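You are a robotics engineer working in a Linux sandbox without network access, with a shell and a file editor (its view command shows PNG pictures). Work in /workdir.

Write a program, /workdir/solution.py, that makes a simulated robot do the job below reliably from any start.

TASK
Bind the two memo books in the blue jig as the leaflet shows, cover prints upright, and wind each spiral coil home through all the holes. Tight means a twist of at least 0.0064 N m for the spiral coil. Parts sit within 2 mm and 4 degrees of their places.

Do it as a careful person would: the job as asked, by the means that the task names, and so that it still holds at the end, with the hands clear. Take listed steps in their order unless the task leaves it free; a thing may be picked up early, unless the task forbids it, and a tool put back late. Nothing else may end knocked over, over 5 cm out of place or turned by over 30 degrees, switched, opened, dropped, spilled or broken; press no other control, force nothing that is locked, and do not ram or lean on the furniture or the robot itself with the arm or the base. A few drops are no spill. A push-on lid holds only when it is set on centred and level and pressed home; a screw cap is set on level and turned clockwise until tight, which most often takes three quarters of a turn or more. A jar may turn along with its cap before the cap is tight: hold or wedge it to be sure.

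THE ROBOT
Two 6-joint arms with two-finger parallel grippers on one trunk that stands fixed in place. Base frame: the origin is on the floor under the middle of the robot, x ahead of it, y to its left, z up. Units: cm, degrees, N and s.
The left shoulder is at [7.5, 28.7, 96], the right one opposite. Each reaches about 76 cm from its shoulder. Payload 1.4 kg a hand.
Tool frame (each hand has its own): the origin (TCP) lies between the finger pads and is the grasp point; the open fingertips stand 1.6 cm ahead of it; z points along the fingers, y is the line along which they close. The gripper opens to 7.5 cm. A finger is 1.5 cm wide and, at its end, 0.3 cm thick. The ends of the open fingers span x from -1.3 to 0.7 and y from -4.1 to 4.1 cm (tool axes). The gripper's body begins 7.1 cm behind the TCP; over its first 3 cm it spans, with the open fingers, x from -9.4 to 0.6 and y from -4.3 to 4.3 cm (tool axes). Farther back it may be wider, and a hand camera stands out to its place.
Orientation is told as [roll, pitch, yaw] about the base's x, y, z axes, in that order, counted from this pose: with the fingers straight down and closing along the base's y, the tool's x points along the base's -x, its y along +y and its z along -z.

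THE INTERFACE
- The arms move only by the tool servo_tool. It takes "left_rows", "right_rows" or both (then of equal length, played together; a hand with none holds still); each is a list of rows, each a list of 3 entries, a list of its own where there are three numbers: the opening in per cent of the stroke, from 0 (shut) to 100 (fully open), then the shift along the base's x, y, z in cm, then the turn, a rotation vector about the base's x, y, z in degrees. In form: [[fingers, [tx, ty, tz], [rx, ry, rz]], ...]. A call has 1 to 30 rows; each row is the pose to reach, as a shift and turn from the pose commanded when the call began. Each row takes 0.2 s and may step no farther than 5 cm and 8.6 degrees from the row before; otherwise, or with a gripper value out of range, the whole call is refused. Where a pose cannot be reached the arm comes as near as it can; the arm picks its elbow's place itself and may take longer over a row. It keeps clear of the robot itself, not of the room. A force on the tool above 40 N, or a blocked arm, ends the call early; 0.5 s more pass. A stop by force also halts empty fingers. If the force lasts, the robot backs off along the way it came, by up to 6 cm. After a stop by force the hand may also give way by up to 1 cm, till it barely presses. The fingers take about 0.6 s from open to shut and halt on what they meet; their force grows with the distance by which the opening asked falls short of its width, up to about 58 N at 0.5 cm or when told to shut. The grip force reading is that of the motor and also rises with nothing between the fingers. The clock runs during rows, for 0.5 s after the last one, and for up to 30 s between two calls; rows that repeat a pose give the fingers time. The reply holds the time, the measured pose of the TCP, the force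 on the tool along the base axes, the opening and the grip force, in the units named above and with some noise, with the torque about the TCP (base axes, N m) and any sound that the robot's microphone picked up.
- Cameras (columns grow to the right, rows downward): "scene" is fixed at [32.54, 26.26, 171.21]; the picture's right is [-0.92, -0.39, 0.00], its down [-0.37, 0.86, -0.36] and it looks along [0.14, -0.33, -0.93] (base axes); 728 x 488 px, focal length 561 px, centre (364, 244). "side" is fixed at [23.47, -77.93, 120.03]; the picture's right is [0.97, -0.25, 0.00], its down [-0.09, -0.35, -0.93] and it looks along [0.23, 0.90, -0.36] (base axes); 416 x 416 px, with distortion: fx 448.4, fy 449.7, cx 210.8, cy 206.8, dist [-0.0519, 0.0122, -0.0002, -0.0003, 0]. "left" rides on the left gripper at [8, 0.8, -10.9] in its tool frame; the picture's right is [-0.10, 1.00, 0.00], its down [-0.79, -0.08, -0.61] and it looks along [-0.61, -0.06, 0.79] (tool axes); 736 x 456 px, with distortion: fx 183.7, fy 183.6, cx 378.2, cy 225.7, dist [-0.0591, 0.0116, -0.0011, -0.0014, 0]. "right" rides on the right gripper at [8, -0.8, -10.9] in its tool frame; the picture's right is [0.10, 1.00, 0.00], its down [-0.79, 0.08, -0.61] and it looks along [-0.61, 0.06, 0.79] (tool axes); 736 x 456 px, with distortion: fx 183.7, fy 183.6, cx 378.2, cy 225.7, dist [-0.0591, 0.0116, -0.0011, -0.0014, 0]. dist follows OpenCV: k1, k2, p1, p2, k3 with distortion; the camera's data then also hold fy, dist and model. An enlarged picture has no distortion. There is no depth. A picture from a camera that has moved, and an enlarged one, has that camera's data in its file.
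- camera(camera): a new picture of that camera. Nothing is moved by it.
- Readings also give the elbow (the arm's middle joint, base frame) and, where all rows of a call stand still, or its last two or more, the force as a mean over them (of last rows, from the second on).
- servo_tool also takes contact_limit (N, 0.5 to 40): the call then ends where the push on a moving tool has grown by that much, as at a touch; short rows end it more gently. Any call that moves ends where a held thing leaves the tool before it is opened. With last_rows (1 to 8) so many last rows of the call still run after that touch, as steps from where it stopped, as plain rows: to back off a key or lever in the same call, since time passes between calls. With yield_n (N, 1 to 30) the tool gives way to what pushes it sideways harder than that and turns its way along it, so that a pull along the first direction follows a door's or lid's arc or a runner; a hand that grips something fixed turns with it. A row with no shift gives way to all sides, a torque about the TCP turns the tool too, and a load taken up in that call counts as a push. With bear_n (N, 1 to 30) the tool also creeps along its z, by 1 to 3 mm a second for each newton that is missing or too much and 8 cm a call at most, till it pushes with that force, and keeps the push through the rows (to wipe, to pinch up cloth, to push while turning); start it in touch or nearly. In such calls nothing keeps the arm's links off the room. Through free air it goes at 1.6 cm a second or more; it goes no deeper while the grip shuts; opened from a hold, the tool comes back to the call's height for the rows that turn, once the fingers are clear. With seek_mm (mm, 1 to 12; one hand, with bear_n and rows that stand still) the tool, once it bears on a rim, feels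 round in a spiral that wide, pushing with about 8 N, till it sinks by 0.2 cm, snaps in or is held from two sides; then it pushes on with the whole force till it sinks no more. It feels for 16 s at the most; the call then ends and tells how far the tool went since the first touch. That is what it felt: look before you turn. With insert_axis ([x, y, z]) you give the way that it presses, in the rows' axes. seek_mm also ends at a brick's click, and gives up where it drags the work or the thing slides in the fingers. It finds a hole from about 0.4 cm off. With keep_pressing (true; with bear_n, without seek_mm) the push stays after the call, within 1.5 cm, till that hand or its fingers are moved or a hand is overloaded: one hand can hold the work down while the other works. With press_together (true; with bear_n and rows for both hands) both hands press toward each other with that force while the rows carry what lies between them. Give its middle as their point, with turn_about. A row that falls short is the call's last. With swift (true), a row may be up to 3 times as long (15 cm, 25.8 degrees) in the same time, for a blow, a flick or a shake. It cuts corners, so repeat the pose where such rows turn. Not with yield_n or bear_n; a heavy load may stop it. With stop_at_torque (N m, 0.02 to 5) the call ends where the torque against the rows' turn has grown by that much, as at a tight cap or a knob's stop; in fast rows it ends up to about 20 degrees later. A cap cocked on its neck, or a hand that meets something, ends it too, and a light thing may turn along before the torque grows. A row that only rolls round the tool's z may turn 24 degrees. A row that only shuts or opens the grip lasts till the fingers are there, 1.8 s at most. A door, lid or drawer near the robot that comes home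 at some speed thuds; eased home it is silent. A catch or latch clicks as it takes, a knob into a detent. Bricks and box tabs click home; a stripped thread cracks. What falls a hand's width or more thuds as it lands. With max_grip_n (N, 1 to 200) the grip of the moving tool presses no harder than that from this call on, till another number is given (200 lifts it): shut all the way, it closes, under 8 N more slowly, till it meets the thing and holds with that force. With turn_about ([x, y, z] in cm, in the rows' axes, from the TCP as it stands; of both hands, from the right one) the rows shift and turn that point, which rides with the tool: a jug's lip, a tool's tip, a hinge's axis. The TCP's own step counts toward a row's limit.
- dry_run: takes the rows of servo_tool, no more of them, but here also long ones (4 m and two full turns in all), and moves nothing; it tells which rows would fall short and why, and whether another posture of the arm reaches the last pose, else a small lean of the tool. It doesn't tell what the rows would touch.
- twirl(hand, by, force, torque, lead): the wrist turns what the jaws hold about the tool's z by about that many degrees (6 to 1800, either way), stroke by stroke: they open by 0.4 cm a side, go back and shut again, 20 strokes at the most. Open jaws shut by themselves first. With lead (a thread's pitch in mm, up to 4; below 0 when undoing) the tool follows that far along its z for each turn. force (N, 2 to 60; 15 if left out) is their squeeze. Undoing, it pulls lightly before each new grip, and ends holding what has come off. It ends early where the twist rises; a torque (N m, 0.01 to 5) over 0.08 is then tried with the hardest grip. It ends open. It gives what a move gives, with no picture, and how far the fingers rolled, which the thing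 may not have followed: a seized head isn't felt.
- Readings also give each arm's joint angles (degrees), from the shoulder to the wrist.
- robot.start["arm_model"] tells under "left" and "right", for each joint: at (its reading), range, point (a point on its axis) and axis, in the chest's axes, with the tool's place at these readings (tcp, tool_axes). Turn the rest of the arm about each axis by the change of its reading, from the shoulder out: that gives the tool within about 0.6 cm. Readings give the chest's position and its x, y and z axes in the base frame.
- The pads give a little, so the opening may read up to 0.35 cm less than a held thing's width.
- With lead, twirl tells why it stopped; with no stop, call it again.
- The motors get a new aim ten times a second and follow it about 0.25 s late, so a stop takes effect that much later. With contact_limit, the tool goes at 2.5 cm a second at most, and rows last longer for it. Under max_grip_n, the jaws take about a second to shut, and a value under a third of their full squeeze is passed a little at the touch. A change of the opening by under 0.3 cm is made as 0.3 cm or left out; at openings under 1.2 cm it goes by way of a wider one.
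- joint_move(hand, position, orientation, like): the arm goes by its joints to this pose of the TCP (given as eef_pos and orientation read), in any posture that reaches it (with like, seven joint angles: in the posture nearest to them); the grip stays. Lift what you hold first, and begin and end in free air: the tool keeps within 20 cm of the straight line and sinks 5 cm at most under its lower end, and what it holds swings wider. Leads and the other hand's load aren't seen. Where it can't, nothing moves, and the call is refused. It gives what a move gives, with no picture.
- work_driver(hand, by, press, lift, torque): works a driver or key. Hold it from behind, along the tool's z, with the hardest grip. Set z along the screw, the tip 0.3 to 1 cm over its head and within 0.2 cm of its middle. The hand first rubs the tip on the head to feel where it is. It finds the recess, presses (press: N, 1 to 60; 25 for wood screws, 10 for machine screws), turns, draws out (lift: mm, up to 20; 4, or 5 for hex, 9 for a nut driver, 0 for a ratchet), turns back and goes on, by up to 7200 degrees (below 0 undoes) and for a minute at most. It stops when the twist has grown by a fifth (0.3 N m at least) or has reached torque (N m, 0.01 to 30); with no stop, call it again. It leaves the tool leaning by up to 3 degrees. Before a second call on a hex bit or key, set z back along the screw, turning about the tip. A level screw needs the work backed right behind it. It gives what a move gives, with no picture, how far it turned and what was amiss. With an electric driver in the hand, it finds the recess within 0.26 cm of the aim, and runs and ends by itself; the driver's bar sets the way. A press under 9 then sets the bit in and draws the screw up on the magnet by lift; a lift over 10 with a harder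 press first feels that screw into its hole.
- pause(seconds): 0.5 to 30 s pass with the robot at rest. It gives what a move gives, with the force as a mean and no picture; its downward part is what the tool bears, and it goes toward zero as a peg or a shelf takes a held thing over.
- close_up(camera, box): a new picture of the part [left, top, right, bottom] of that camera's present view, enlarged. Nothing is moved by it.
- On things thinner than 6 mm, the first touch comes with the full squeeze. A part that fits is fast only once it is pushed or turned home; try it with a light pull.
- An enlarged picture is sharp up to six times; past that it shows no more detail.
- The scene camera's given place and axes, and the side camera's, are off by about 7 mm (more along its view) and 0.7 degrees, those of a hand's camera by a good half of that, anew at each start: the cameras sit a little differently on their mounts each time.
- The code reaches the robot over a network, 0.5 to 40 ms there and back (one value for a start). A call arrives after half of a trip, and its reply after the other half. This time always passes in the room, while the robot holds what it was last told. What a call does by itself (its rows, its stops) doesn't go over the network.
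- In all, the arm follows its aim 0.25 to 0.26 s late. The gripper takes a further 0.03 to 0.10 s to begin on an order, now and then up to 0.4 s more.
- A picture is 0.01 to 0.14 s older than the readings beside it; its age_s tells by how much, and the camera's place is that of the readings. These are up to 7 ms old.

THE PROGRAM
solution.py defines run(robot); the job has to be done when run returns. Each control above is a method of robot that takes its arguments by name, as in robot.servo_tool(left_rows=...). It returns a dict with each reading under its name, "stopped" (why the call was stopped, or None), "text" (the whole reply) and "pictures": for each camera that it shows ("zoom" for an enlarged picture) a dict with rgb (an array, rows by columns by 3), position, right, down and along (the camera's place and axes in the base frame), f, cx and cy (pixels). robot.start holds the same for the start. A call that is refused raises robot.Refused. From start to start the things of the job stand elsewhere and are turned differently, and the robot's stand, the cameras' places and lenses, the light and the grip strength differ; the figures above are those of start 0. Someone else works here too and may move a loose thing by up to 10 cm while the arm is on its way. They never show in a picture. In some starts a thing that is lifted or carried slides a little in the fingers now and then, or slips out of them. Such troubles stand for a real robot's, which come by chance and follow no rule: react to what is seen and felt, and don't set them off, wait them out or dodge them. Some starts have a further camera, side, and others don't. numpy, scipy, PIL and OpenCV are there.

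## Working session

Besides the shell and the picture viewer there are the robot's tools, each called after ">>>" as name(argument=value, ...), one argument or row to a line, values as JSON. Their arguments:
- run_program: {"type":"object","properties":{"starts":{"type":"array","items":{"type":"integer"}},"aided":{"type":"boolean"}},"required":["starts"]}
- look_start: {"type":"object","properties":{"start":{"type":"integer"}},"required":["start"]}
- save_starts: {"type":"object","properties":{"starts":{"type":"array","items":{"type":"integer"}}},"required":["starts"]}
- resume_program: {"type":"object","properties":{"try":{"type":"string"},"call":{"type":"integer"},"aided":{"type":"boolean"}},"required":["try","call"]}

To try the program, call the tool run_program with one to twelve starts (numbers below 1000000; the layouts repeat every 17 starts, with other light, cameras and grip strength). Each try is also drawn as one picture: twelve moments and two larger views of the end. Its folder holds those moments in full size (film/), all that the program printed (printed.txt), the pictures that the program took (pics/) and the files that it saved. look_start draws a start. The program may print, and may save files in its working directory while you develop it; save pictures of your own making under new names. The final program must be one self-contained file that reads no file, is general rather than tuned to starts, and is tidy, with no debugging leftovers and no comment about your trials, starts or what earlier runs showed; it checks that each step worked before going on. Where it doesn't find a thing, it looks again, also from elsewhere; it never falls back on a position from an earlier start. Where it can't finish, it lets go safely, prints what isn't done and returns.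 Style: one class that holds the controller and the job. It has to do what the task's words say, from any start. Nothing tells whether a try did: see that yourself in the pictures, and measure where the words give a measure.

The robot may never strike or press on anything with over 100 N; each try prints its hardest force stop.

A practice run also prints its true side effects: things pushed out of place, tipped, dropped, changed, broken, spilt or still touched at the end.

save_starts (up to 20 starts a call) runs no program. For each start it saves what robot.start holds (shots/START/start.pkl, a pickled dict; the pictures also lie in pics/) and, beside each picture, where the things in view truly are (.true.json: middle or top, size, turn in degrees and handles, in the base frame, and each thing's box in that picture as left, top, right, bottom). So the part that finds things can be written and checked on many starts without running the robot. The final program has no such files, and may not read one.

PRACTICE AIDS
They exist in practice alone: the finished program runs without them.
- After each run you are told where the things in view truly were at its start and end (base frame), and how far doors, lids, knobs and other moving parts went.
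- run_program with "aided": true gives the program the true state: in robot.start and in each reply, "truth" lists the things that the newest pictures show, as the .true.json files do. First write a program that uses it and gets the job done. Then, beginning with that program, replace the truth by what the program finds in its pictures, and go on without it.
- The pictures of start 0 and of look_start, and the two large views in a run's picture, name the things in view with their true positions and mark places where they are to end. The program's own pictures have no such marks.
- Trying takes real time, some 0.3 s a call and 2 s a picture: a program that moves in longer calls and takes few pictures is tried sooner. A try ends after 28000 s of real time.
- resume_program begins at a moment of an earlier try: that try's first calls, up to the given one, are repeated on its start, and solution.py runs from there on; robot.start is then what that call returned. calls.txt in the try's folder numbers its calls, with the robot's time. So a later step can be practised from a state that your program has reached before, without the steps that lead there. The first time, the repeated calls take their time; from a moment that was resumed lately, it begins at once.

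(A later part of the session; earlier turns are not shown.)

```bash
cd /workdir; cat tools/base.py
```

```text
from types import SimpleNamespace as Record

import cv2
import numpy as np
from scipy.spatial import ConvexHull
from scipy.spatial.transform import Rotation

X, Y, Z = np.eye(3)


# ---------------------------------------------------------------- poses

def turn(vector):
    """Rotation matrix of a rotation vector in degrees."""
    return cv2.Rodrigues(np.radians(np.asarray(vector, float)))[0]


def turn_vector(matrix):
    return Rotation.from_matrix(matrix[:3, :3]).as_rotvec(degrees=True)


def pose(point=(0, 0, 0), axes=np.eye(3)):
    T = np.eye(4)
    T[:3, :3], T[:3, 3] = axes, point
    return T


def nudge(x):
    """Pose of a shift x[:3] and a turn x[3:6]."""
    return pose(x[:3], turn(x[3:6]))


def gap(A, B):
    """The nudge that takes pose A to pose B, in A's axes."""
    D = inverse(A) @ B
    return np.r_[D[:3, 3], turn_vector(D)]


def inverse(T):
    return pose(-T[:3, 3] @ T[:3, :3], T[:3, :3].T)


def carry(T, points):
    return np.asarray(points, float) @ T[:3, :3].T + T[:3, 3]


def unit(v):
    return v / np.maximum(np.linalg.norm(v, axis=-1, keepdims=True), 1e-9)


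def cheapest(options, penalty):
    """Of options (cost, *details), the one whose cost and penalty add up to the least."""
    best = (np.inf,)
    for cost, *details in sorted(options, key=lambda option: option[0]):
        if cost < best[0]:
            best = min(best, (cost + penalty(*details), *details), key=lambda option: option[0])
    return best


def slopes(function, x, step=0.01):
    """Value and Jacobian of a function."""
    value = function(x)
    return value, np.stack([(function(x + step * e) - value) / step for e in np.eye(len(x))], -1)


# ---------------------------------------------------------------- solids

def box(xs, ys, zs):
    return np.array([(x, y, z) for x in xs for y in ys for z in zs], float)


def within(planes, points, margin=0.0):
    return np.any([(points @ p[:, :3].T + p[:, 3] < margin).all(1) for p in planes], 0)


def solid(parts, spacing=0.13):
    """A union of convex parts [(corners, tint)], with points along its sharp edges, sparser along the long ones."""
    planes, rows = [], []
    for corners, tint in parts:
        corners = np.asarray(corners, float)
        faces = np.unique(ConvexHull(corners).equations.round(6), axis=0)
        planes.append(faces)
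        on = np.abs(corners @ faces[:, :3].T + faces[:, 3]) < 1e-3
        for i, j in zip(*np.triu_indices(len(corners), 1)):
            both = faces[on[i] & on[j], :3]
            if len(both) == 2:
                run = corners[j] - corners[i]
                count = max(1, round(np.linalg.norm(run) ** 0.5 / spacing))
                rows += [(corners[i] + run * (k + 0.5) / count, unit(run), both[0], both[1], tint)
                         for k in range(count)]
    point, along, one, other, tint = map(np.array, zip(*rows))
    keep = np.ones(len(point), bool)
    for a, b in ((one, other), (other, one)):
        beyond = point + 0.03 * unit(b - a * (a * b).sum(1, keepdims=True))
        keep &= ~within(planes, beyond - 0.005 * a) | within(planes, beyond + 0.01 * a)
    return Record(planes=planes, tints=[t for _, t in parts], corners=np.vstack([c for c, _ in parts]), wire=0,
                  point=point[keep], along=along[keep], one=one[keep], other=other[keep], tint=tint[keep])


def thinned(body, keep):
    """A body with only some of its edge points."""
    return Record(**{**vars(body), **{name: getattr(body, name)[keep] for name in ("point", "along", "one", "other", "tint")}})


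def first_hit(body, eye, points, margin=0.0):
    """For rays from eye through points: how far (1 is at the point) the body is met, and in which tint."""
    rays = points - eye
    best, tint = np.full(len(points), np.inf), np.full(len(points), -1)
    for faces, own in zip(body.planes, body.tints):
        rate = rays @ faces[:, :3].T
        at = (margin - faces[:, :3] @ eye - faces[:, 3]) / np.where(rate == 0, 1e-9, rate)
        enter = np.where(rate < 0, at, 0).max(1).clip(0)
        hit = (enter < np.where(rate >= 0, at, np.inf).min(1)) & (enter < best)
        best[hit], tint[hit] = enter[hit], own
    return best, tint


# ---------------------------------------------------------------- pictures

ANY, TABLE, BLUE, WOOD, YELLOW, RED, NEUTRAL, DARK = range(-1, 7)


def view_of(picture):
    u, _, v = np.linalg.svd(np.array([picture["right"], picture["down"], picture["along"]]).T)
    soft = cv2.GaussianBlur(picture["rgb"].astype(np.float32) + 6, (0, 0), 0.8)
    return Record(rgb=picture["rgb"], place=pose(picture["position"], u @ v), dist=picture.get("dist"),
                  f=np.array([picture["f"], picture.get("fy", picture["f"])]),
                  centre=np.array([picture["cx"], picture["cy"]]) - 0.5,
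                  size=np.array(picture["rgb"].shape[1::-1]), soft=soft, log=np.log(soft),
                  grain=np.median(np.linalg.norm(soft[::4, 2:] - soft[::4, :-2], axis=2)))


def project(view, points):
    """Pixels of points given in the camera's axes."""
    x = points[..., :2] / np.maximum(points[..., 2:], 0.3)
    if view.dist is not None:
        k1, k2, p1, p2, _ = view.dist
        a, b = x[..., 0], x[..., 1]
        r = a * a + b * b
        g = 1 + k1 * r + k2 * r * r
        x = np.stack([a * g + 2 * p1 * a * b + p2 * (r + 2 * a * a),
                      b * g + p1 * (r + 2 * b * b) + 2 * p2 * a * b], -1)
    return x * view.f + view.centre


def read(image, pixels):
    pixels = pixels.astype(np.float32)
    return cv2.remap(image, pixels[..., 0], pixels[..., 1], cv2.INTER_LINEAR, borderMode=cv2.BORDER_REPLICATE)


def chroma(log):
    return log[..., [0, 2]] - log[..., [1]]


def table_chroma(view, points):
    """The table's colour in a picture, from points (in the camera's axes) that mostly lie on it."""
    pixel = project(view, points)
    pixel = pixel[(points[:, 2] > 2) & (pixel > 0).all(1) & (pixel < view.size).all(1)]
    c = chroma(read(view.log, pixel[None])[0])
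    c = c[c.sum(1) < np.median(c.sum(1))]
    return np.median(c, 0)


def likeness(c, tint):
    """How well colours c (red and blue against the table's) suit a tint, 0 to 1."""
    a, b = c[..., 0], c[..., 1]
    x = {TABLE: 0.17 - np.hypot(a, b), BLUE: np.minimum(b - a - 0.33, -a - 0.08),
         WOOD: np.minimum(np.minimum(a - 0.15, a - b - 0.22), 0.1 - b), YELLOW: np.minimum(-0.2 - b, 0.34 - a),
         RED: np.minimum(a - 0.5, b - 0.1), NEUTRAL: np.minimum(0.3 - np.abs(a - b), a + b - 0.12)}[tint]
    return 1 / (1 + np.exp(np.clip(-x / 0.04, -30, 30)))


def edge_points(view, body, place, others, limit):
    """The edge points of a body (place: its pose in the camera) that show, with the tints beside them."""
    eye = inverse(place)[:3, 3]
    ray = eye - body.point
    faces = 1 if body.wire else sum((normal * ray).sum(1) > 0 for normal in (body.one, body.other))
    facing = faces > 0 if len(body.planes) > 1 else faces == 1
    seen = carry(place, body.point)
    pixel = project(view, seen)
    pick = np.flatnonzero(facing & (seen[:, 2] > 2) & (pixel > 3).all(1) & (pixel < view.size - 4).all(1))
    pick = pick[first_hit(body, eye, body.point[pick], -0.01)[0] > 1]
    for other, at, margin in others:
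        pick = pick[first_hit(other, inverse(at)[:3, 3], carry(inverse(at), seen[pick]), margin)[0] > 1]
    if len(pick) > limit:
        pick = pick[np.linspace(0, len(pick) - 1, limit).astype(int)]
    point = body.point[pick]
    out = unit(np.cross(body.along[pick], ray[pick]))
    run = unit(project(view, carry(place, point + 0.01 * body.along[pick])) - pixel[pick])
    normal = run[:, ::-1] * [-1, 1]
    out *= np.sign(((project(view, carry(place, point + 0.01 * out)) - pixel[pick]) * normal).sum(1))[:, None]
    if body.wire:
        flank = np.arange(len(pick)) % 2 * 2 - 1
        point = point + body.wire * out * flank[:, None]
        return point, project(view, carry(place, point)), normal * flank[:, None], [0 * flank + DARK, 0 * flank + ANY]
    sides = []
    for sign in (-1, 1):
        beside = point + sign * out * 3 * seen[pick, 2:] / view.f[0]
        depth, tint = first_hit(body, eye, beside)
        for other, at, _ in others:
            d, t = first_hit(other, inverse(at)[:3, 3], carry(inverse(at) @ place, beside))
            depth, tint = np.minimum(d, depth), np.where(d < depth, t, tint)
        sides.append(tint)
    return point, pixel[pick], normal, sides


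def edge_peaks(view, pixel, normal, sides, reach, count=6):
    """The likeliest edges across each point: their offsets in pixels and their weights."""
    steps = np.arange(-reach - 4, reach + 5.0)
    line = pixel[:, None] + steps[:, None] * normal[:, None]
    run = (normal[:, ::-1] * [-1, 1])[:, None]
    shade = sum(read(view.soft, line + k * run) for k in (-3, -1.5, 0, 1.5, 3)) / 5
    change, hue, colour = shade[:, 2:] - shade[:, :-2], unit(shade[:, 1:-1]), np.log(shade)
    rise = np.linalg.norm(2 * change - hue * (change * hue).sum(2, keepdims=True), axis=2)      # hue counts twice
    before, here, after = rise[:, 2:-4], rise[:, 3:-3], rise[:, 4:-2]
    strength = (here - 2 * view.grain) / (here + 0.08 * shade[:, 4:-4].mean(2))
    weight = ((here >= after) & (here > before)) * strength.clip(0)
    c, brighter = chroma(colour) - view.table, (colour[:, 7:-1] - colour[:, 1:-7]).mean(2)
    for side, sign, near, far in ((sides[0], 1, c[:, 1:-7], c[:, 7:-1]), (sides[1], -1, c[:, 7:-1], c[:, 1:-7])):
        weight[side == DARK] *= sign * brighter[side == DARK] > 0
        for tint in set(side) - {ANY, DARK}:
            rows = side == tint
            weight[rows] *= 0.1 + 0.9 * likeness(near[rows], tint)
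            rows &= sides[0] != sides[1]
            if tint != NEUTRAL:
                weight[rows] *= 1 - 0.8 * likeness(far[rows], tint)
    offset = steps[4:-4] + np.clip(0.5 * (before - after) / np.minimum(before - 2 * here + after, -1e-6), -0.5, 0.5)
    best = np.argsort(-weight, 1)[:, :count]
    return np.take_along_axis(offset, best, 1), np.take_along_axis(weight, best, 1)


def reach_of_colour(view, place, starts, way):
    """How far the colour of a flat face goes on from these points of it."""
    steps = np.arange(0, 3, 0.02)
    colour = read(view.log, project(view, carry(place, starts[:, None] + steps[:, None] * way)))
    change = np.median(np.linalg.norm(colour - np.median(colour[:, :10], (0, 1)), axis=2), 0)
    return steps[np.argmax(change > 0.45 * change.max())]


def settle(sights, x0, cov, tries=60, limit=450):
    """Find the unknowns x (prior x0, cov) with which the bodies' edges lie on those in the pictures.

    A sight is (view, body, function from x to the body's pose in the camera, other bodies that may hide it).
    Gives x, the information gained on it, and the share of the edges that were found."""
    random = np.random.default_rng(0)
    prior, x, spread = np.linalg.inv(cov), np.array(x0, float), cov
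    gained, share = 0 * prior, 0.0
    for stage in range(4):
        found = []
        for view, body, place, others in sights:
            point, pixel, normal, sides = edge_points(view, body, place(x), others(x), limit)
            if len(point) >= 5:
                J = slopes(lambda v: (project(view, carry(place(v), point)) * normal).sum(1), x)[1]
                reach = int(np.clip(2.5 * np.percentile(np.sqrt(((J @ spread) * J).sum(1)), 80), 5, 110))
                found.append((J, *edge_peaks(view, pixel, normal, sides, reach), np.full(len(J), reach)))
        if not found:
            return np.array(x0, float), 0 * prior, 0.0
        J, offset, weight, reach = (np.concatenate(part).astype(np.float32) for part in zip(*found))
        step = random.multivariate_normal(0 * x, spread, tries if reach.max() > 6 else 1)
        step[0] = 0
        for width in np.geomspace(max(reach.mean() / 4, 1.5), 0.9, 12):
            miss = offset - (step @ J.T).astype(np.float32)[..., None]
            pull = weight * np.exp(-0.5 * (miss / width) ** 2)
            total = pull.sum(2)
            trust = 0.3 / width ** 2 / (total + 0.15)
            gained = np.einsum("kn,ni,nj->kij", total * trust, J, J, optimize=True)
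            away = x + step - x0
            score = 0.3 * np.log(total + 0.15).sum(1) - 0.5 * ((away @ prior) * away).sum(1)
            step += np.linalg.solve(gained + prior, (((pull * miss).sum(2) * trust) @ J - away @ prior)[..., None])[..., 0]
            best = np.argsort(-score)[:max(1, int(len(step) * 0.8))]
            step, gained, total = step[best], gained[best], total[best]
        x, gained, share = x + step[0], gained[0], float((total[0] > 0.15).mean())
        spread = np.linalg.inv(prior + gained / (300, 30, 3, 1)[stage])
    return x, gained, share


# ---------------------------------------------------------------- the things of the job

LEAN = 15.0
SHEET = (12.7, 7.6)


def station(k):
    """A trough of the jig: x into its back wall, y from its end stop to the holes, z up the wall."""
    return pose((-0.43, -14.35 + 15.5 * k, 1.55), turn(Y * LEAN))


def jig():
    """The jig, with few points on the edges of its plate, which are bevelled."""
    parts = [(box((-3.95, 3.95), (-15.85, 15.85), (0.02, 0.75)), NEUTRAL)]
    for k in (0, 1):
        low = lambda x: (x * np.sin(np.radians(LEAN)) - 0.8) / np.cos(np.radians(LEAN))
        local = [box((0, 0.82), (-0.82, 11.24), (0, 4.97)),
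                 [(x, y, z) for x in (-1.87, 0.82) for y in (-0.82, 13.97) for z in (0, low(x))],
                 [(x, y, z) for y in (-0.82, 11.24)
                  for x, z in ((-1.24, 0), (-1.87, 0), (-1.87, 1.28), (-1.64, 1.28), (-1.24, 0.64))],
                 [(x, y, z) for x in (0, -1.24)
                  for y, z in ((-0.82, 0), (0, 0), (0, 2.27), (-0.41, 2.97), (-0.82, 2.97))],
                 [(x, y, z) for y in (1.77, 8.8) for x, z in ((0.82, low(0.82)), (0.82, 4.12), (3.14, low(3.14)))]]
        parts += [(carry(station(k), corners), BLUE) for corners in local]
    body = solid(parts)
    return thinned(body, (body.tint == BLUE) | (np.arange(len(body.tint)) % 3 == 0))


THICK = (0.2, 0.4, 0.4, 0.2)          # back board, squared block, ruled block, cover


def sheet_tint(side, layer):
    return (NEUTRAL, YELLOW, NEUTRAL, RED if side == "left" else DARK)[layer]


def sheet_part(side, layer, T=np.eye(4)):
    """A sheet: x toward its back, y toward its holes, z up from the middle of its lower edge."""
    t = THICK[layer] / 2
    return carry(T, box((-t, t), (-6.35, 6.35), (0, 7.6))), sheet_tint(side, layer)


def slot(layer):
    return pose((5.4 - 3.6 * layer, 0, 0.6))


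def rack(side, taken):
    return solid([(box((-6.9, 6.9), (-5, 5), (0.02, 2.6)), WOOD)] + [sheet_part(side, k, slot(k)) for k in range(taken, 4)])


def post(radius, low, high):
    angles = np.arange(8) * np.pi / 4
    return np.array([(radius * np.cos(a), radius * np.sin(a), z) for a in angles for z in (low, high)])


def peg_board():
    return solid([(box((-2.5, 2.5), (-7, 7), (0.02, 1.2)), WOOD)])


PITCH, COIL_RADIUS, WIRE_LENGTH = 0.847, 0.8, 9.64
MOUTH = (0.44, 6.36, 7.6)             # where a coil's axis meets the top of a book, in the cover's axes


def helix(heights):
    angle = 2 * np.pi * np.asarray(heights) / PITCH
    return np.stack([COIL_RADIUS * np.cos(angle), COIL_RADIUS * np.sin(angle), heights], -1)


def coil(foot=0.0):
    """A spiral coil that begins at some height of a fixed screw line."""
    heights = foot + np.arange(0.4, WIRE_LENGTH - 0.4, PITCH / 40)
    return Record(planes=[], tints=[], corners=post(0.9, foot, foot + 9.8), wire=0.08, foot=foot, point=helix(heights),
                  along=unit(helix(heights + 0.001) - helix(heights)))


def wire_evidence(view, place, heights, others):
    """For heights along a coil's screw line: 1 where the picture shows wire, -1 where it shows none."""
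    core = carry(place, helix(heights))
    pixel = project(view, core)
    across = unit(project(view, carry(place, helix(heights + 0.001))) - pixel)[:, ::-1] * [-1, 1]
    light = view.log.mean(2)
    shade = [read(light, (pixel + k * across * view.f[0] / core[:, 2:])[None])[0] for k in (-0.17, -0.04, 0, 0.04, 0.17)]
    middle = np.min(shade[1:4], 0)
    ridge = np.minimum(shade[0], shade[4]) - middle
    shown = (core[:, 2] > 2) & (pixel > 3).all(1) & (pixel < view.size - 4).all(1)
    for other, at, margin in others:
        shown &= first_hit(other, inverse(at)[:3, 3], carry(inverse(at), core), margin)[0] > 1
    wire = shown & (ridge > 0.25)
    if wire.sum() < 20:
        return 0 * heights
    bright = np.clip((middle - np.percentile(middle[wire], 80) - 0.3) / 0.25, 0, 1)
    return shown * (np.clip((ridge - 0.1) / 0.2, 0, 1) * (1 - bright) - bright * (ridge < 0.25))


def finger_parts(opening, rows=3):
    cuts = [(1.6, (-0.78, 0.49), 0.3), (-1.42, (-2.83, 0.73), 0.63), (-3.5, (-4.24, 0.86), 1.42), (-7.1, (-6.7, 1), 3.0)]
    return [([(x, s * (opening / 2 + y), z) for z, xs, w in cuts[k:k + 2] for x in xs for y in (0, w)], NEUTRAL)
            for s in (-1, 1) for k in range(rows)]


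def hand_parts(opening):
    return finger_parts(opening) + [(box((-9.4, 0.8), (-4.5, 4.5), (-10, -6.9)), NEUTRAL),
                                    (box((-8.5, -0.5), (-4, 4), (-26, -10)), NEUTRAL)]


def seek(view, camera, body, level, xs, ys, yaws, covers=(), count=3):
    """The places on the table (x, y, yaw) where a picture's colours suit a body best, with their scores."""
    colour = chroma(cv2.GaussianBlur(view.log, (0, 0), 1)) - view.table
    tints = sorted({TABLE, *body.tints})
    maps = np.dstack([likeness(colour, min(tint, NEUTRAL)) for tint in tints]).astype(np.float32)
    hidden = np.zeros(maps.shape[:2], np.uint8)
    for corners in covers:
        cv2.fillConvexPoly(hidden, cv2.convexHull(project(view, corners).clip(-3000, 3000).astype(np.int32)), 1)
    maps[hidden > 0] = 0.3
    random = np.random.default_rng(0)
    low, high = body.corners.min(0), body.corners.max(0)
    probes = random.uniform(low - [1.5, 1.5, 0], high + [1.5, 1.5, 0], (260, 3))
    grid = np.stack(np.meshgrid(np.arange(*xs, 0.8), np.arange(*ys, 0.8), level), -1).reshape(-1, 3)
    cells = np.unique(grid // 12, axis=0, return_inverse=True)[1].ravel()
    C, found = inverse(camera), []
    for yaw in yaws:
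        R = turn(Z * yaw)
        for cell in range(cells.max() + 1):
            spots = grid[cells == cell]
            tint = first_hit(body, (camera[:3, 3] - spots.mean(0)) @ R, probes)[1].clip(TABLE)
            weight = np.array([0.3 if t >= NEUTRAL else 1 for t in tint]) / np.sqrt(np.bincount(tint)[tint] + 10)
            pixels = project(view, carry(C, spots)[:, None] + probes @ R.T @ C[:3, :3].T).astype(np.float32)
            seen = cv2.remap(maps, pixels[..., 0], pixels[..., 1], cv2.INTER_NEAREST, borderValue=[0.25] * 4)
            score = seen[:, np.arange(len(tint)), np.searchsorted(tints, tint)] @ weight / weight.sum()
            found.append((score.max(), *spots[score.argmax(), :2], yaw))
    best = []
    for row in sorted(found, reverse=True):
        if len(best) < count and all(np.hypot(row[1] - b[1], row[2] - b[2]) > 2.5 or abs(row[3] - b[3]) > 15 for b in best):
            best.append(row)
    return best


# ---------------------------------------------------------------- arms

STRETCH = np.array([1, 1, 9, 1, 1, 1])          # the elbow keeps well clear of its stretched pose


def chain_of(start, side):
    model, used = start["arm_model"][side], [0, 1, 3, 4, 5, 6]
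    chest = pose(start["chest position"], np.array(start["chest axes"]).T)
    u, _, v = np.linalg.svd(chest[:3, :3] @ np.array(model["tool_axes"]).T)
    return Record(used=used, at=np.array(model["at"])[used], limits=np.array(model["range"])[used].T,
                  points=carry(chest, model["point"])[used], tool=pose(carry(chest, model["tcp"]), u @ v),
                  axes=unit(np.array(model["axis"])[used] @ chest[:3, :3].T))


def forward(chain, q):
    """The tool's pose, and each joint's point and axis."""
    T, points, axes = np.eye(4), [], []
    for point, axis, angle in zip(chain.points, chain.axes, q - chain.at):
        points.append(T[:3, :3] @ point + T[:3, 3])
        axes.append(T[:3, :3] @ axis)
        R = turn(axis * angle)
        T = T @ pose(point - R @ point, R)
    return T @ chain.tool, np.array(points), np.array(axes)


def solve(chain, goal, q, margin=0.0, rounds=40):
    """The joint angles near q that bring the tool to a pose, and by how much they miss it."""
    low, high = chain.limits[0] + margin * STRETCH, chain.limits[1] - margin
    for _ in range(rounds):
        T, points, axes = forward(chain, q)
        miss = np.r_[goal[:3, 3] - T[:3, 3], 7 * np.radians(turn_vector(goal[:3, :3] @ T[:3, :3].T))]
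        J = np.c_[np.cross(axes, T[:3, 3] - points), 7 * axes].T
        damping = (0.2 + 4 * min(np.linalg.norm(miss), 3)) * np.eye(6)
        step = np.linalg.solve(J.T @ J + damping, J.T @ miss)
        J[:, (q <= low) & (step < 0) | (q >= high) & (step > 0)] = 0
        step = np.degrees(np.linalg.solve(J.T @ J + damping, J.T @ miss))
        q, before = np.clip(q + step * 17 / max(17, np.abs(step).max()), low, high), q
        if np.abs(q - before).max() < 0.02:
            break
    return q, np.linalg.norm(miss * (1, 1, 1, 2, 2, 2))
```

```bash
cd /workdir; sed -n 1,380p tools/bind.py
```

```text
from base import *

SIDES = ("left", "right")
TABLE_TOP = 74.0
OUTWARD = {"left": 1, "right": -1}
OTHER = {"left": "right", "right": "left"}
DOWN = np.diag([-1.0, 1, -1])
DEAD_BAND = np.array([0.32, 0.03, 0.78, 0.77, 0.68, 0.6])    # degrees; the shoulder's is per cm of the hand's reach
PLAY = np.array([0.185, 0.06, 0, 0.06, 0.07, 0.07])          # how far a link may trail its motor
SAG = np.array([0, -0.16, -0.2, 0, 0, 0])
WANDER = 0.45
SHEET_NAMES = ("back board", "squared block", "ruled block", "cover")
HOME = 7.1
LENS = np.array([8, 0, -10.9])
FURNITURE = solid([(corners, ANY) for corners in (                                  # in the jig's axes
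    box((-60, 40), (-70, 70), (-9, 0)),                                             # table
    [(x, y, z) for y in (-35, 35) for x, z in ((4.5, 0), (24, 27), (40, 0))],       # leaflet
    box((-29, -22.5), (36, 41), (0, 90)), box((-90, -23), (36, 80), (0, 33)), box((-90, -23), (41, 80), (0, 90)))], 99)


def leaning(heading, pitch):
    """Tool axes with the fingers turned from straight down toward a heading."""
    return turn(Z * heading) @ turn(-Y * pitch) @ DOWN


def viewpoint(point, target, below=14, heading=None):
    """The pose at a point from which a hand's camera sees a target, so many degrees clear of the fingers."""
    way, pitch = target - point, 0
    heading = np.degrees(np.arctan2(way[1], way[0])) if heading is None else heading
    for _ in range(4):
        ray = (target - carry(pose(point, leaning(heading, pitch)), LENS)) @ turn(Z * heading)
        pitch = max(0, np.degrees(np.arctan2(ray[0], -ray[2])) + below - 33)
    return pose(point, leaning(heading, pitch))


def blend(A, B, count):
    step = gap(A, B)
    return [A @ nudge(step * (k + 1) / count) for k in range(count)]


def shifted(T, shift):
    return pose(shift) @ T


class Binder:
    def __init__(self, robot):
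        self.robot, self.now = robot, dict(robot.start)
        self.arms, self.things, self.slots = {}, {}, {}
        self.x, self.cov = np.zeros(0), np.zeros((0, 0))
        self.laid = dict.fromkeys(SIDES, 0)
        self.pegged, self.doubted = [-4, 4], set()
        for side in SIDES:
            lens = view_of(robot.start["pictures"][side])
            arm = self.arms[side] = Record(chain=chain_of(robot.start, side), way=np.zeros(6), stuck=np.zeros(6), read=None,
                                           opening=7.5, lens=lens, mount=inverse(self.reading(side)) @ lens.place, table=None)
            arm.links = arm.seen = arm.aim = self.motors(side)
            self.unknown(side, [2] * 5 + [4] + [WANDER] * 6 + [0.4] * 3)
            self.unknown(side + " mount", [0.3] * 6)

    # ------------------------------------------------------------ what is believed

    def unknown(self, name, spread):
        if name not in self.slots:
            self.slots[name] = slice(len(self.x), len(self.x) + len(spread))
            self.x, self.cov = np.pad(self.x, (0, len(spread))), np.pad(self.cov, (0, len(spread)))
        s = self.slots[name]
        self.x[s] = self.cov[s] = self.cov[:, s] = 0
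        self.loosen(name, spread)

    def loosen(self, name, spread):
        self.cov[self.slots[name], self.slots[name]] += np.diag(np.square(spread))

    def expect(self, name, body, place, spread, holder=None, **notes):
        self.things[name] = Record(body=body, place=place, holder=holder, **notes)
        self.unknown(name, spread)

    def where(self, name, x=None):
        x = self.x if x is None else x
        thing = self.things[name]
        place = thing.place @ nudge(x[self.slots[name]])
        if thing.holder is None:
            return place
        return (self.tool if thing.holder in SIDES else self.where)(thing.holder, x) @ place

    def reading(self, side):
        angles = Rotation.from_euler("xyz", self.now[side + "_orientation"], degrees=True)
        return pose(self.now[side + "_eef_pos"], angles.as_matrix() @ DOWN)

    def motors(self, side):
        """The motors' angles, refined from the tool's pose, which reads finer than they do."""
        arm, read = self.arms[side], (*self.now[side + "_eef_pos"], *self.now[side + "_orientation"])
        if arm.read != read:
            rough = np.array(self.now[side + "_joint angles"])[arm.chain.used]
            arm.read, arm.motors = read, solve(arm.chain, self.reading(side), rough, -3)[0]
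        return arm.motors

    def joints(self, side):
        arm, motors = self.arms[side], self.motors(side)
        arm.links = np.clip(arm.links, motors - PLAY, motors + PLAY)
        return arm.links

    def kept(self, side, q):
        """How much of the arm's local error, as last seen, still holds at q."""
        return np.exp(-np.sum((q - self.arms[side].seen) ** 2) / 55 ** 2)

    def true_chain(self, side, q, x=None):
        chain, e = self.arms[side].chain, (self.x if x is None else x)[self.slots[side]]
        return Record(at=chain.at - e[:6] - self.kept(side, q) * e[6:12], points=chain.points + e[12:],
                      tool=shifted(chain.tool, e[12:]), axes=chain.axes, limits=chain.limits)

    def tool(self, side, x=None, q=None):
        q = self.joints(side) if q is None else q
        return forward(self.true_chain(side, q, x), q)[0]

    def camera(self, side, x=None):
        x = self.x if x is None else x
        return self.tool(side, x) @ self.arms[side].mount @ nudge(x[self.slots[side + " mount"]])

    def age(self, side):
        arm, q = self.arms[side], self.joints(side)
        if np.abs(q - arm.seen).max() > 0.15:
            kept, s = self.kept(side, q), slice(self.slots[side].start + 6, self.slots[side].start + 12)
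            self.x[s] *= kept
            self.cov[s] *= kept
            self.cov[:, s] *= kept
            self.cov[s, s] += np.eye(6) * (WANDER ** 2 * (1 - kept ** 2) + 0.06 ** 2)
            arm.seen = q

    # ------------------------------------------------------------ seeing

    def call(self, name, **arguments):
        reply = getattr(self.robot, name)(**arguments)
        self.now.update(reply)
        return reply

    def picture(self, side, points=None, border=2.0):
        """A picture by a hand's camera, enlarged to these points of the room if any are given."""
        arm = self.arms[side]
        if points is None:
            view = view_of(self.call("camera", camera=side)["pictures"][side])
        else:
            seen = carry(inverse(self.camera(side)), points)
            seen = seen[seen[:, 2] > np.maximum(2, 0.4 * np.abs(seen[:, :2]).max(1))]
            if not len(seen):
                return self.picture(side)
            pixels, rim = project(arm.lens, seen), border * arm.lens.f / seen[:, 2:]
            low = np.clip((pixels - rim).min(0), 0, arm.lens.size - 60)
            high = np.clip((pixels + rim).max(0), low + 60, arm.lens.size)
            view = view_of(self.call("close_up", camera=side, box=[*map(float, low), *map(float, high)])["pictures"]["zoom"])
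        if arm.table is None:
            ground = np.array([(x, y, TABLE_TOP) for x in np.arange(32, 56, 0.7) for y in np.arange(-20, 30, 0.7)])
            arm.table = table_chroma(view, carry(inverse(view.place), ground))
        view.table, view.side = arm.table, side
        T = view.place @ inverse(arm.mount)
        self.now[side + "_eef_pos"] = T[:3, 3]
        self.now[side + "_orientation"] = Rotation.from_matrix(T[:3, :3] @ DOWN).as_euler("xyz", degrees=True)
        for each in SIDES:
            self.age(each)
        return view

    def trough(self, side, x=None):
        return self.where("jig", x) @ station(1 if side == "left" else 0)

    def seat(self, side, layer):
        return self.trough(side) @ pose((-sum(THICK[:layer]) - THICK[layer] / 2, 6.4, 0))

    def scenery(self, without=()):
        """The bodies on the table and the hands, with their poses."""
        found = {name: (thing.body, self.where(name)) for name, thing in self.things.items()}
        for side in SIDES:
            found[side + " hand"] = (solid(hand_parts(self.now[side + "_opening"]), 99), self.tool(side))
            if self.laid[side]:
                stack = box((-sum(THICK[:self.laid[side]]), 0), (0, 12.75), (0, 7.6))
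                found[side + " sheet"] = (solid([(stack, sheet_tint(side, self.laid[side] - 1))], 99), self.trough(side))
        return [item for name, item in found.items() if name not in without]

    def weigh(self, view, body, place, others, least=0.3, near=None):
        """Fit a body to a picture, starting from its believed pose, and take the result into the belief."""
        def seen(x):
            return inverse(self.camera(view.side, x)) @ place(x)
        T0, C = seen(self.x), inverse(self.camera(view.side))
        pivot = pose(body.point.mean(0) * (1 - (body.wire > 0) * (X + Y)))
        H = slopes(lambda x: gap(T0 @ pivot, seen(x) @ pivot), self.x)[1]
        rough = np.diag(np.square([0.015] * 3 + [0.1] * 3))
        spread = H @ self.cov @ H.T + rough
        search = 1.5 * spread + 4 * rough
        if near is not None:
            search = np.linalg.inv(np.linalg.inv(search) + np.diag(1 / np.square(near)))
        self.search = search
        hiding = [(other, C @ at, 0.25) for other, at in others]
        sight = view, body, lambda v: T0 @ pivot @ nudge(v) @ inverse(pivot), lambda v: hiding
        v, G, share = settle([sight], np.zeros(6), search)
        for other, lead in ((search / 12, 0.08), (search + np.diag(np.square([0.4] * 3 + [1] * 3)), 0.15)):
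            if share < 0.66 and near is None and not body.wire:
                fit = settle([sight], np.zeros(6), other)
                if fit[2] > max(share + lead, 0.55):
                    self.note("second fit", lead, share, fit[2], fit[0])
                    (v, G, share), search = fit, other
        if v @ np.linalg.solve(spread + 4 * rough, v) > 25 and share > 0.66:
            self.loosen(view.side, [0] * 6 + [0.5] * 6 + [0] * 3)
            spread = H @ self.cov @ H.T + rough
        pull = (G + np.linalg.inv(search)) @ v
        mix = np.linalg.inv(np.eye(6) + G @ spread)
        surprise = float(v @ np.linalg.solve(spread + 4 * rough, v))
        good = share >= least and surprise < 60
        self.note_fit(view, body, T0, T0 @ pivot @ nudge(v) @ inverse(pivot), hiding, v, G, share, surprise, good)
        if good:
            gain = self.cov @ H.T @ mix
            self.x = self.x + gain @ pull
            self.cov = self.cov - gain @ G @ H @ self.cov
            self.cov = (self.cov + self.cov.T) / 2
        return good

    def note_fit(self, *a):
        pass

    def spot(self, view, name, **options):
        return self.weigh(view, self.things[name].body, lambda x: self.where(name, x), self.scenery([name]), **options)

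    def look(self, side, *names, border=2.5, **options):
        """Measure these things with a hand's camera; tells whether all of them were found."""
        points = np.vstack([carry(self.where(name), self.things[name].body.point[::5]) for name in names])
        view = self.picture(side, points, border)
        return all([self.spot(view, name, **options) for name in names])

    def look_at_fingers(self, side):
        fingers = solid(finger_parts(self.now[side + "_opening"], 2), 0.07)
        up = fingers.point[:, 2]
        fingers = thinned(fingers, (up > -3.2) & ((np.abs(fingers.along[:, 2]) > 0.3) | (up > 1.5)))
        view = self.picture(side, carry(self.tool(side), fingers.point), 1.2)
        return self.weigh(view, fingers, lambda x: self.tool(side, x), [])

    def discover(self, view, name, body, xs, ys, yaws):
        """Search a picture for a thing on the table, and measure it."""
        camera, before = self.camera(view.side), self.things.pop(name, None)
        level = self.where("jig")[2, 3] if "jig" in self.things else TABLE_TOP
        hand = inverse(camera) @ self.tool(view.side)
        covers = [carry(hand, corners) for corners, _ in finger_parts(self.now[view.side + "_opening"])]
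        covers += [carry(inverse(camera) @ self.where(known), thing.body.corners)
                   for known, thing in self.things.items() if known not in self.doubted]
        for score, x, y, yaw in seek(view, camera, body, level, xs, ys, yaws, covers):
            self.note("seek", name, score, x, y, yaw)
            if score > 0.42:
                self.expect(name, body, pose((x, y, level), turn(Z * yaw)), [3, 3, 0.15, 0.1, 0.1, 2 if name == "jig" else 8])
                if self.look(view.side, name, border=2, least=0.35, near=[1, 1, 1, 4, 4, 6]):
                    return True
                del self.things[name]
        if before:
            self.expect(name, before.body, before.place, [0] * 6)
        return False

    # ------------------------------------------------------------ moving

    def angles(self, side, goal, q=None, margin=2.0):
        """The joint readings at which the tool truly has a pose, and by how much they miss it."""
        q = self.joints(side) if q is None else q
        for _ in range(2):
            q, miss = solve(self.true_chain(side, q), goal, q, margin)
        return q, miss

    def drive(self, side, path, slack=False):
        """Play joint angles as rows, with each joint led by its dead band; with slack, the others rest."""
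        arm, first = self.arms[side], self.joints(side)
        aims, turned = [arm.aim], first
        for q in path:
            moved = np.abs(q - turned) > (0.01 if slack else 0.2)
            way = np.where(moved, np.sign(q - turned), 0 if slack else arm.way)
            arm.way, arm.links = way, np.where(way != arm.way, turned, arm.links)
            T, points, _ = forward(arm.chain, q)
            band = PLAY + DEAD_BAND * [1, np.hypot(*(carry(T, -11 * Z) - points[1])[:2]), 1, 1, 1, 1]
            band += slack * 0.17 * np.clip(arm.stuck * arm.way, 0, 4)
            turned, aim = np.where(moved, q, turned), q + SAG + arm.way * band
            step = gap(forward(arm.chain, aims[-1])[0], forward(arm.chain, aim)[0])
            count = int(1 + max(np.linalg.norm(step[:3]) / 4.2, np.linalg.norm(step[3:]) / 7.5))
            aims += list(np.linspace(aims[-1], aim, count + 1)[1:])
        aims += aims[-1:] * 2
        for k in range(0, len(aims) - 1, 30):
            origin, *part = [forward(arm.chain, aim)[0] for aim in aims[k:k + 31]]
            rows = [[arm.opening / 0.075, (T[:3, 3] - origin[:3, 3]).tolist(),
                     turn_vector(T[:3, :3] @ origin[:3, :3].T).tolist()] for T in part]
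            reply = self.call("servo_tool", **{side + "_rows": rows})
            if reply["stopped"] or "out of reach" in reply["text"]:
                self.regain(side, bool(reply["stopped"]))
                raise RuntimeError("the %s arm didn't get through a move" % side)
        short = (self.joints(side) - first) * arm.way < 0.3 * np.abs(path[-1] - first)
        arm.aim, arm.stuck = aims[-1], slack * short * arm.way * (1 + np.maximum(0, arm.stuck * arm.way))

    def regain(self, side, stopped):
        """After a move that was cut short, make the pose that the arm has reached its commanded one."""
        arm = self.arms[side]
        arm.aim, arm.way = self.motors(side) + SAG, np.zeros(6)
        if not stopped:
            self.call("joint_move", hand=side, position=list(self.now[side + "_eef_pos"]),
                      orientation=list(self.now[side + "_orientation"]), like=list(self.now[side + "_joint angles"]))

    def grip(self, side, opening, force=200):
        self.arms[side].opening = opening
        rows = [[opening / 0.075, [0, 0, 0], [0, 0, 0]]] * 2
        self.call("servo_tool", **{side + "_rows": rows}, max_grip_n=force)
        return self.now[side + "_opening"]

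    def trace(self, side, poses, q=None, margin=2.0):
        """Joint angles along a list of poses, and the worst miss."""
        path, worst = [], 0
        for T in poses:
            q, miss = self.angles(side, T, q, margin)
            path.append(q)
            worst = max(worst, miss)
        return path, worst

    def line(self, side, *goals, step=0.8):
        poses = [self.tool(side)]
        for goal in goals:
            way = gap(poses[-1], goal)
            poses += blend(poses[-1], goal, int(1 + max(np.linalg.norm(way[:3]), np.linalg.norm(way[3:]) / 4) / step))
        path, miss = self.trace(side, poses[1:])
        if miss > 2.5:
            raise RuntimeError("a move is out of the %s arm's reach" % side)
        self.drive(side, path)

    def home_in(self, side, goal, point=(0, 0, 0), within=0.15, tries=5):
        """Correct the arm until a point of the tool is where the goal puts it."""
        arm = self.arms[side]
        for _ in range(tries):
            miss = gap(self.tool(side) @ pose(point), goal @ pose(point))
            if np.linalg.norm(miss[:3]) < within and np.linalg.norm(miss[3:]) < 1:
                return True
            q, wanted = self.joints(side), self.angles(side, goal)[0]
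            _, points, axes = forward(arm.chain, q)
            lever = np.maximum(8, np.linalg.norm(np.cross(axes, carry(goal, point) - points), axis=1))
            error = np.abs(np.radians(wanted - q)) * lever
            self.drive(side, [np.where(error >= min(error.max(), within / 2), wanted, q)], slack=True)
        return False

    def obstacles(self, side, without=()):
        """What a hand has to keep clear of: bodies with their poses."""
        found = self.scenery([side + " hand", side + " load", *without])
        found.append((solid([(box((-30, 18), (-60, 60), (60, 93)), ANY)], 99), np.eye(4)))
        if OTHER[side] + " hand" not in without:
            joints, link = self.links(OTHER[side], self.joints(OTHER[side])), box(*[(-4, 4)] * 3)
            found.append((solid([(np.vstack([link + a, link + b]), ANY) for a, b in zip(joints, joints[1:])], 99), np.eye(4)))
        if "jig" in self.things:
            found.append((FURNITURE, self.where("jig")))
        if "peg board" in self.things and "coils" not in without:
            found += [(solid([(post(0.95, 0, 11), ANY)], 99), self.where("peg board") @ pose(Y * y)) for y in self.pegged]
        return found

    def outline(self, side, opening=None):
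        """Points on a hand and what it holds, in the tool's axes."""
        opening = self.now[side + "_opening"] if opening is None else opening
        lens = carry(self.arms[side].mount, box((-1.5, 1.5), (-1.5, 1.5), (-1.5, 1.5)))
        hand = solid(hand_parts(opening) + [(lens, ANY)], 0.5)
        points = [hand.point, hand.corners, np.linspace((0, 0, -11), LENS, 8)]
        if side + " load" in self.things:
            load = self.things[side + " load"].body
            points.append(carry(inverse(self.tool(side)) @ self.where(side + " load"), load.point[::3]))
        return np.vstack(points)

    @staticmethod
    def room_left(points, poses, obstacles):
        """About the least distance of moving points from the obstacles."""
        points, least = np.vstack([carry(T, points) for T in poses]), np.inf
        for body, place in obstacles:
            local = carry(inverse(place), points)
            least = min([least] + [(local @ p[:, :3].T + p[:, 3]).max(1).min() for p in body.planes])
        return least

    def links(self, side, q):
        """The elbow and the joints of the wrist."""
        return forward(self.true_chain(side, q), q)[1][2:]

    def arm_room(self, side, path, obstacles):
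        """About the least distance of a moving forearm and wrist from the obstacles."""
        joints = np.array([self.links(side, q) for q in path])
        points = np.vstack([*np.linspace(joints[:, 0], joints[:, 1], 9), joints[:, 2], joints[:, 3]])
        return self.room_left(points, [np.eye(4)], obstacles) - 4.6

    def hardship(self, side, opening, without=()):
        """A function that tells how badly a list of poses lacks room or reach."""
        points, obstacles = self.outline(side, opening), self.obstacles(side, without)
```

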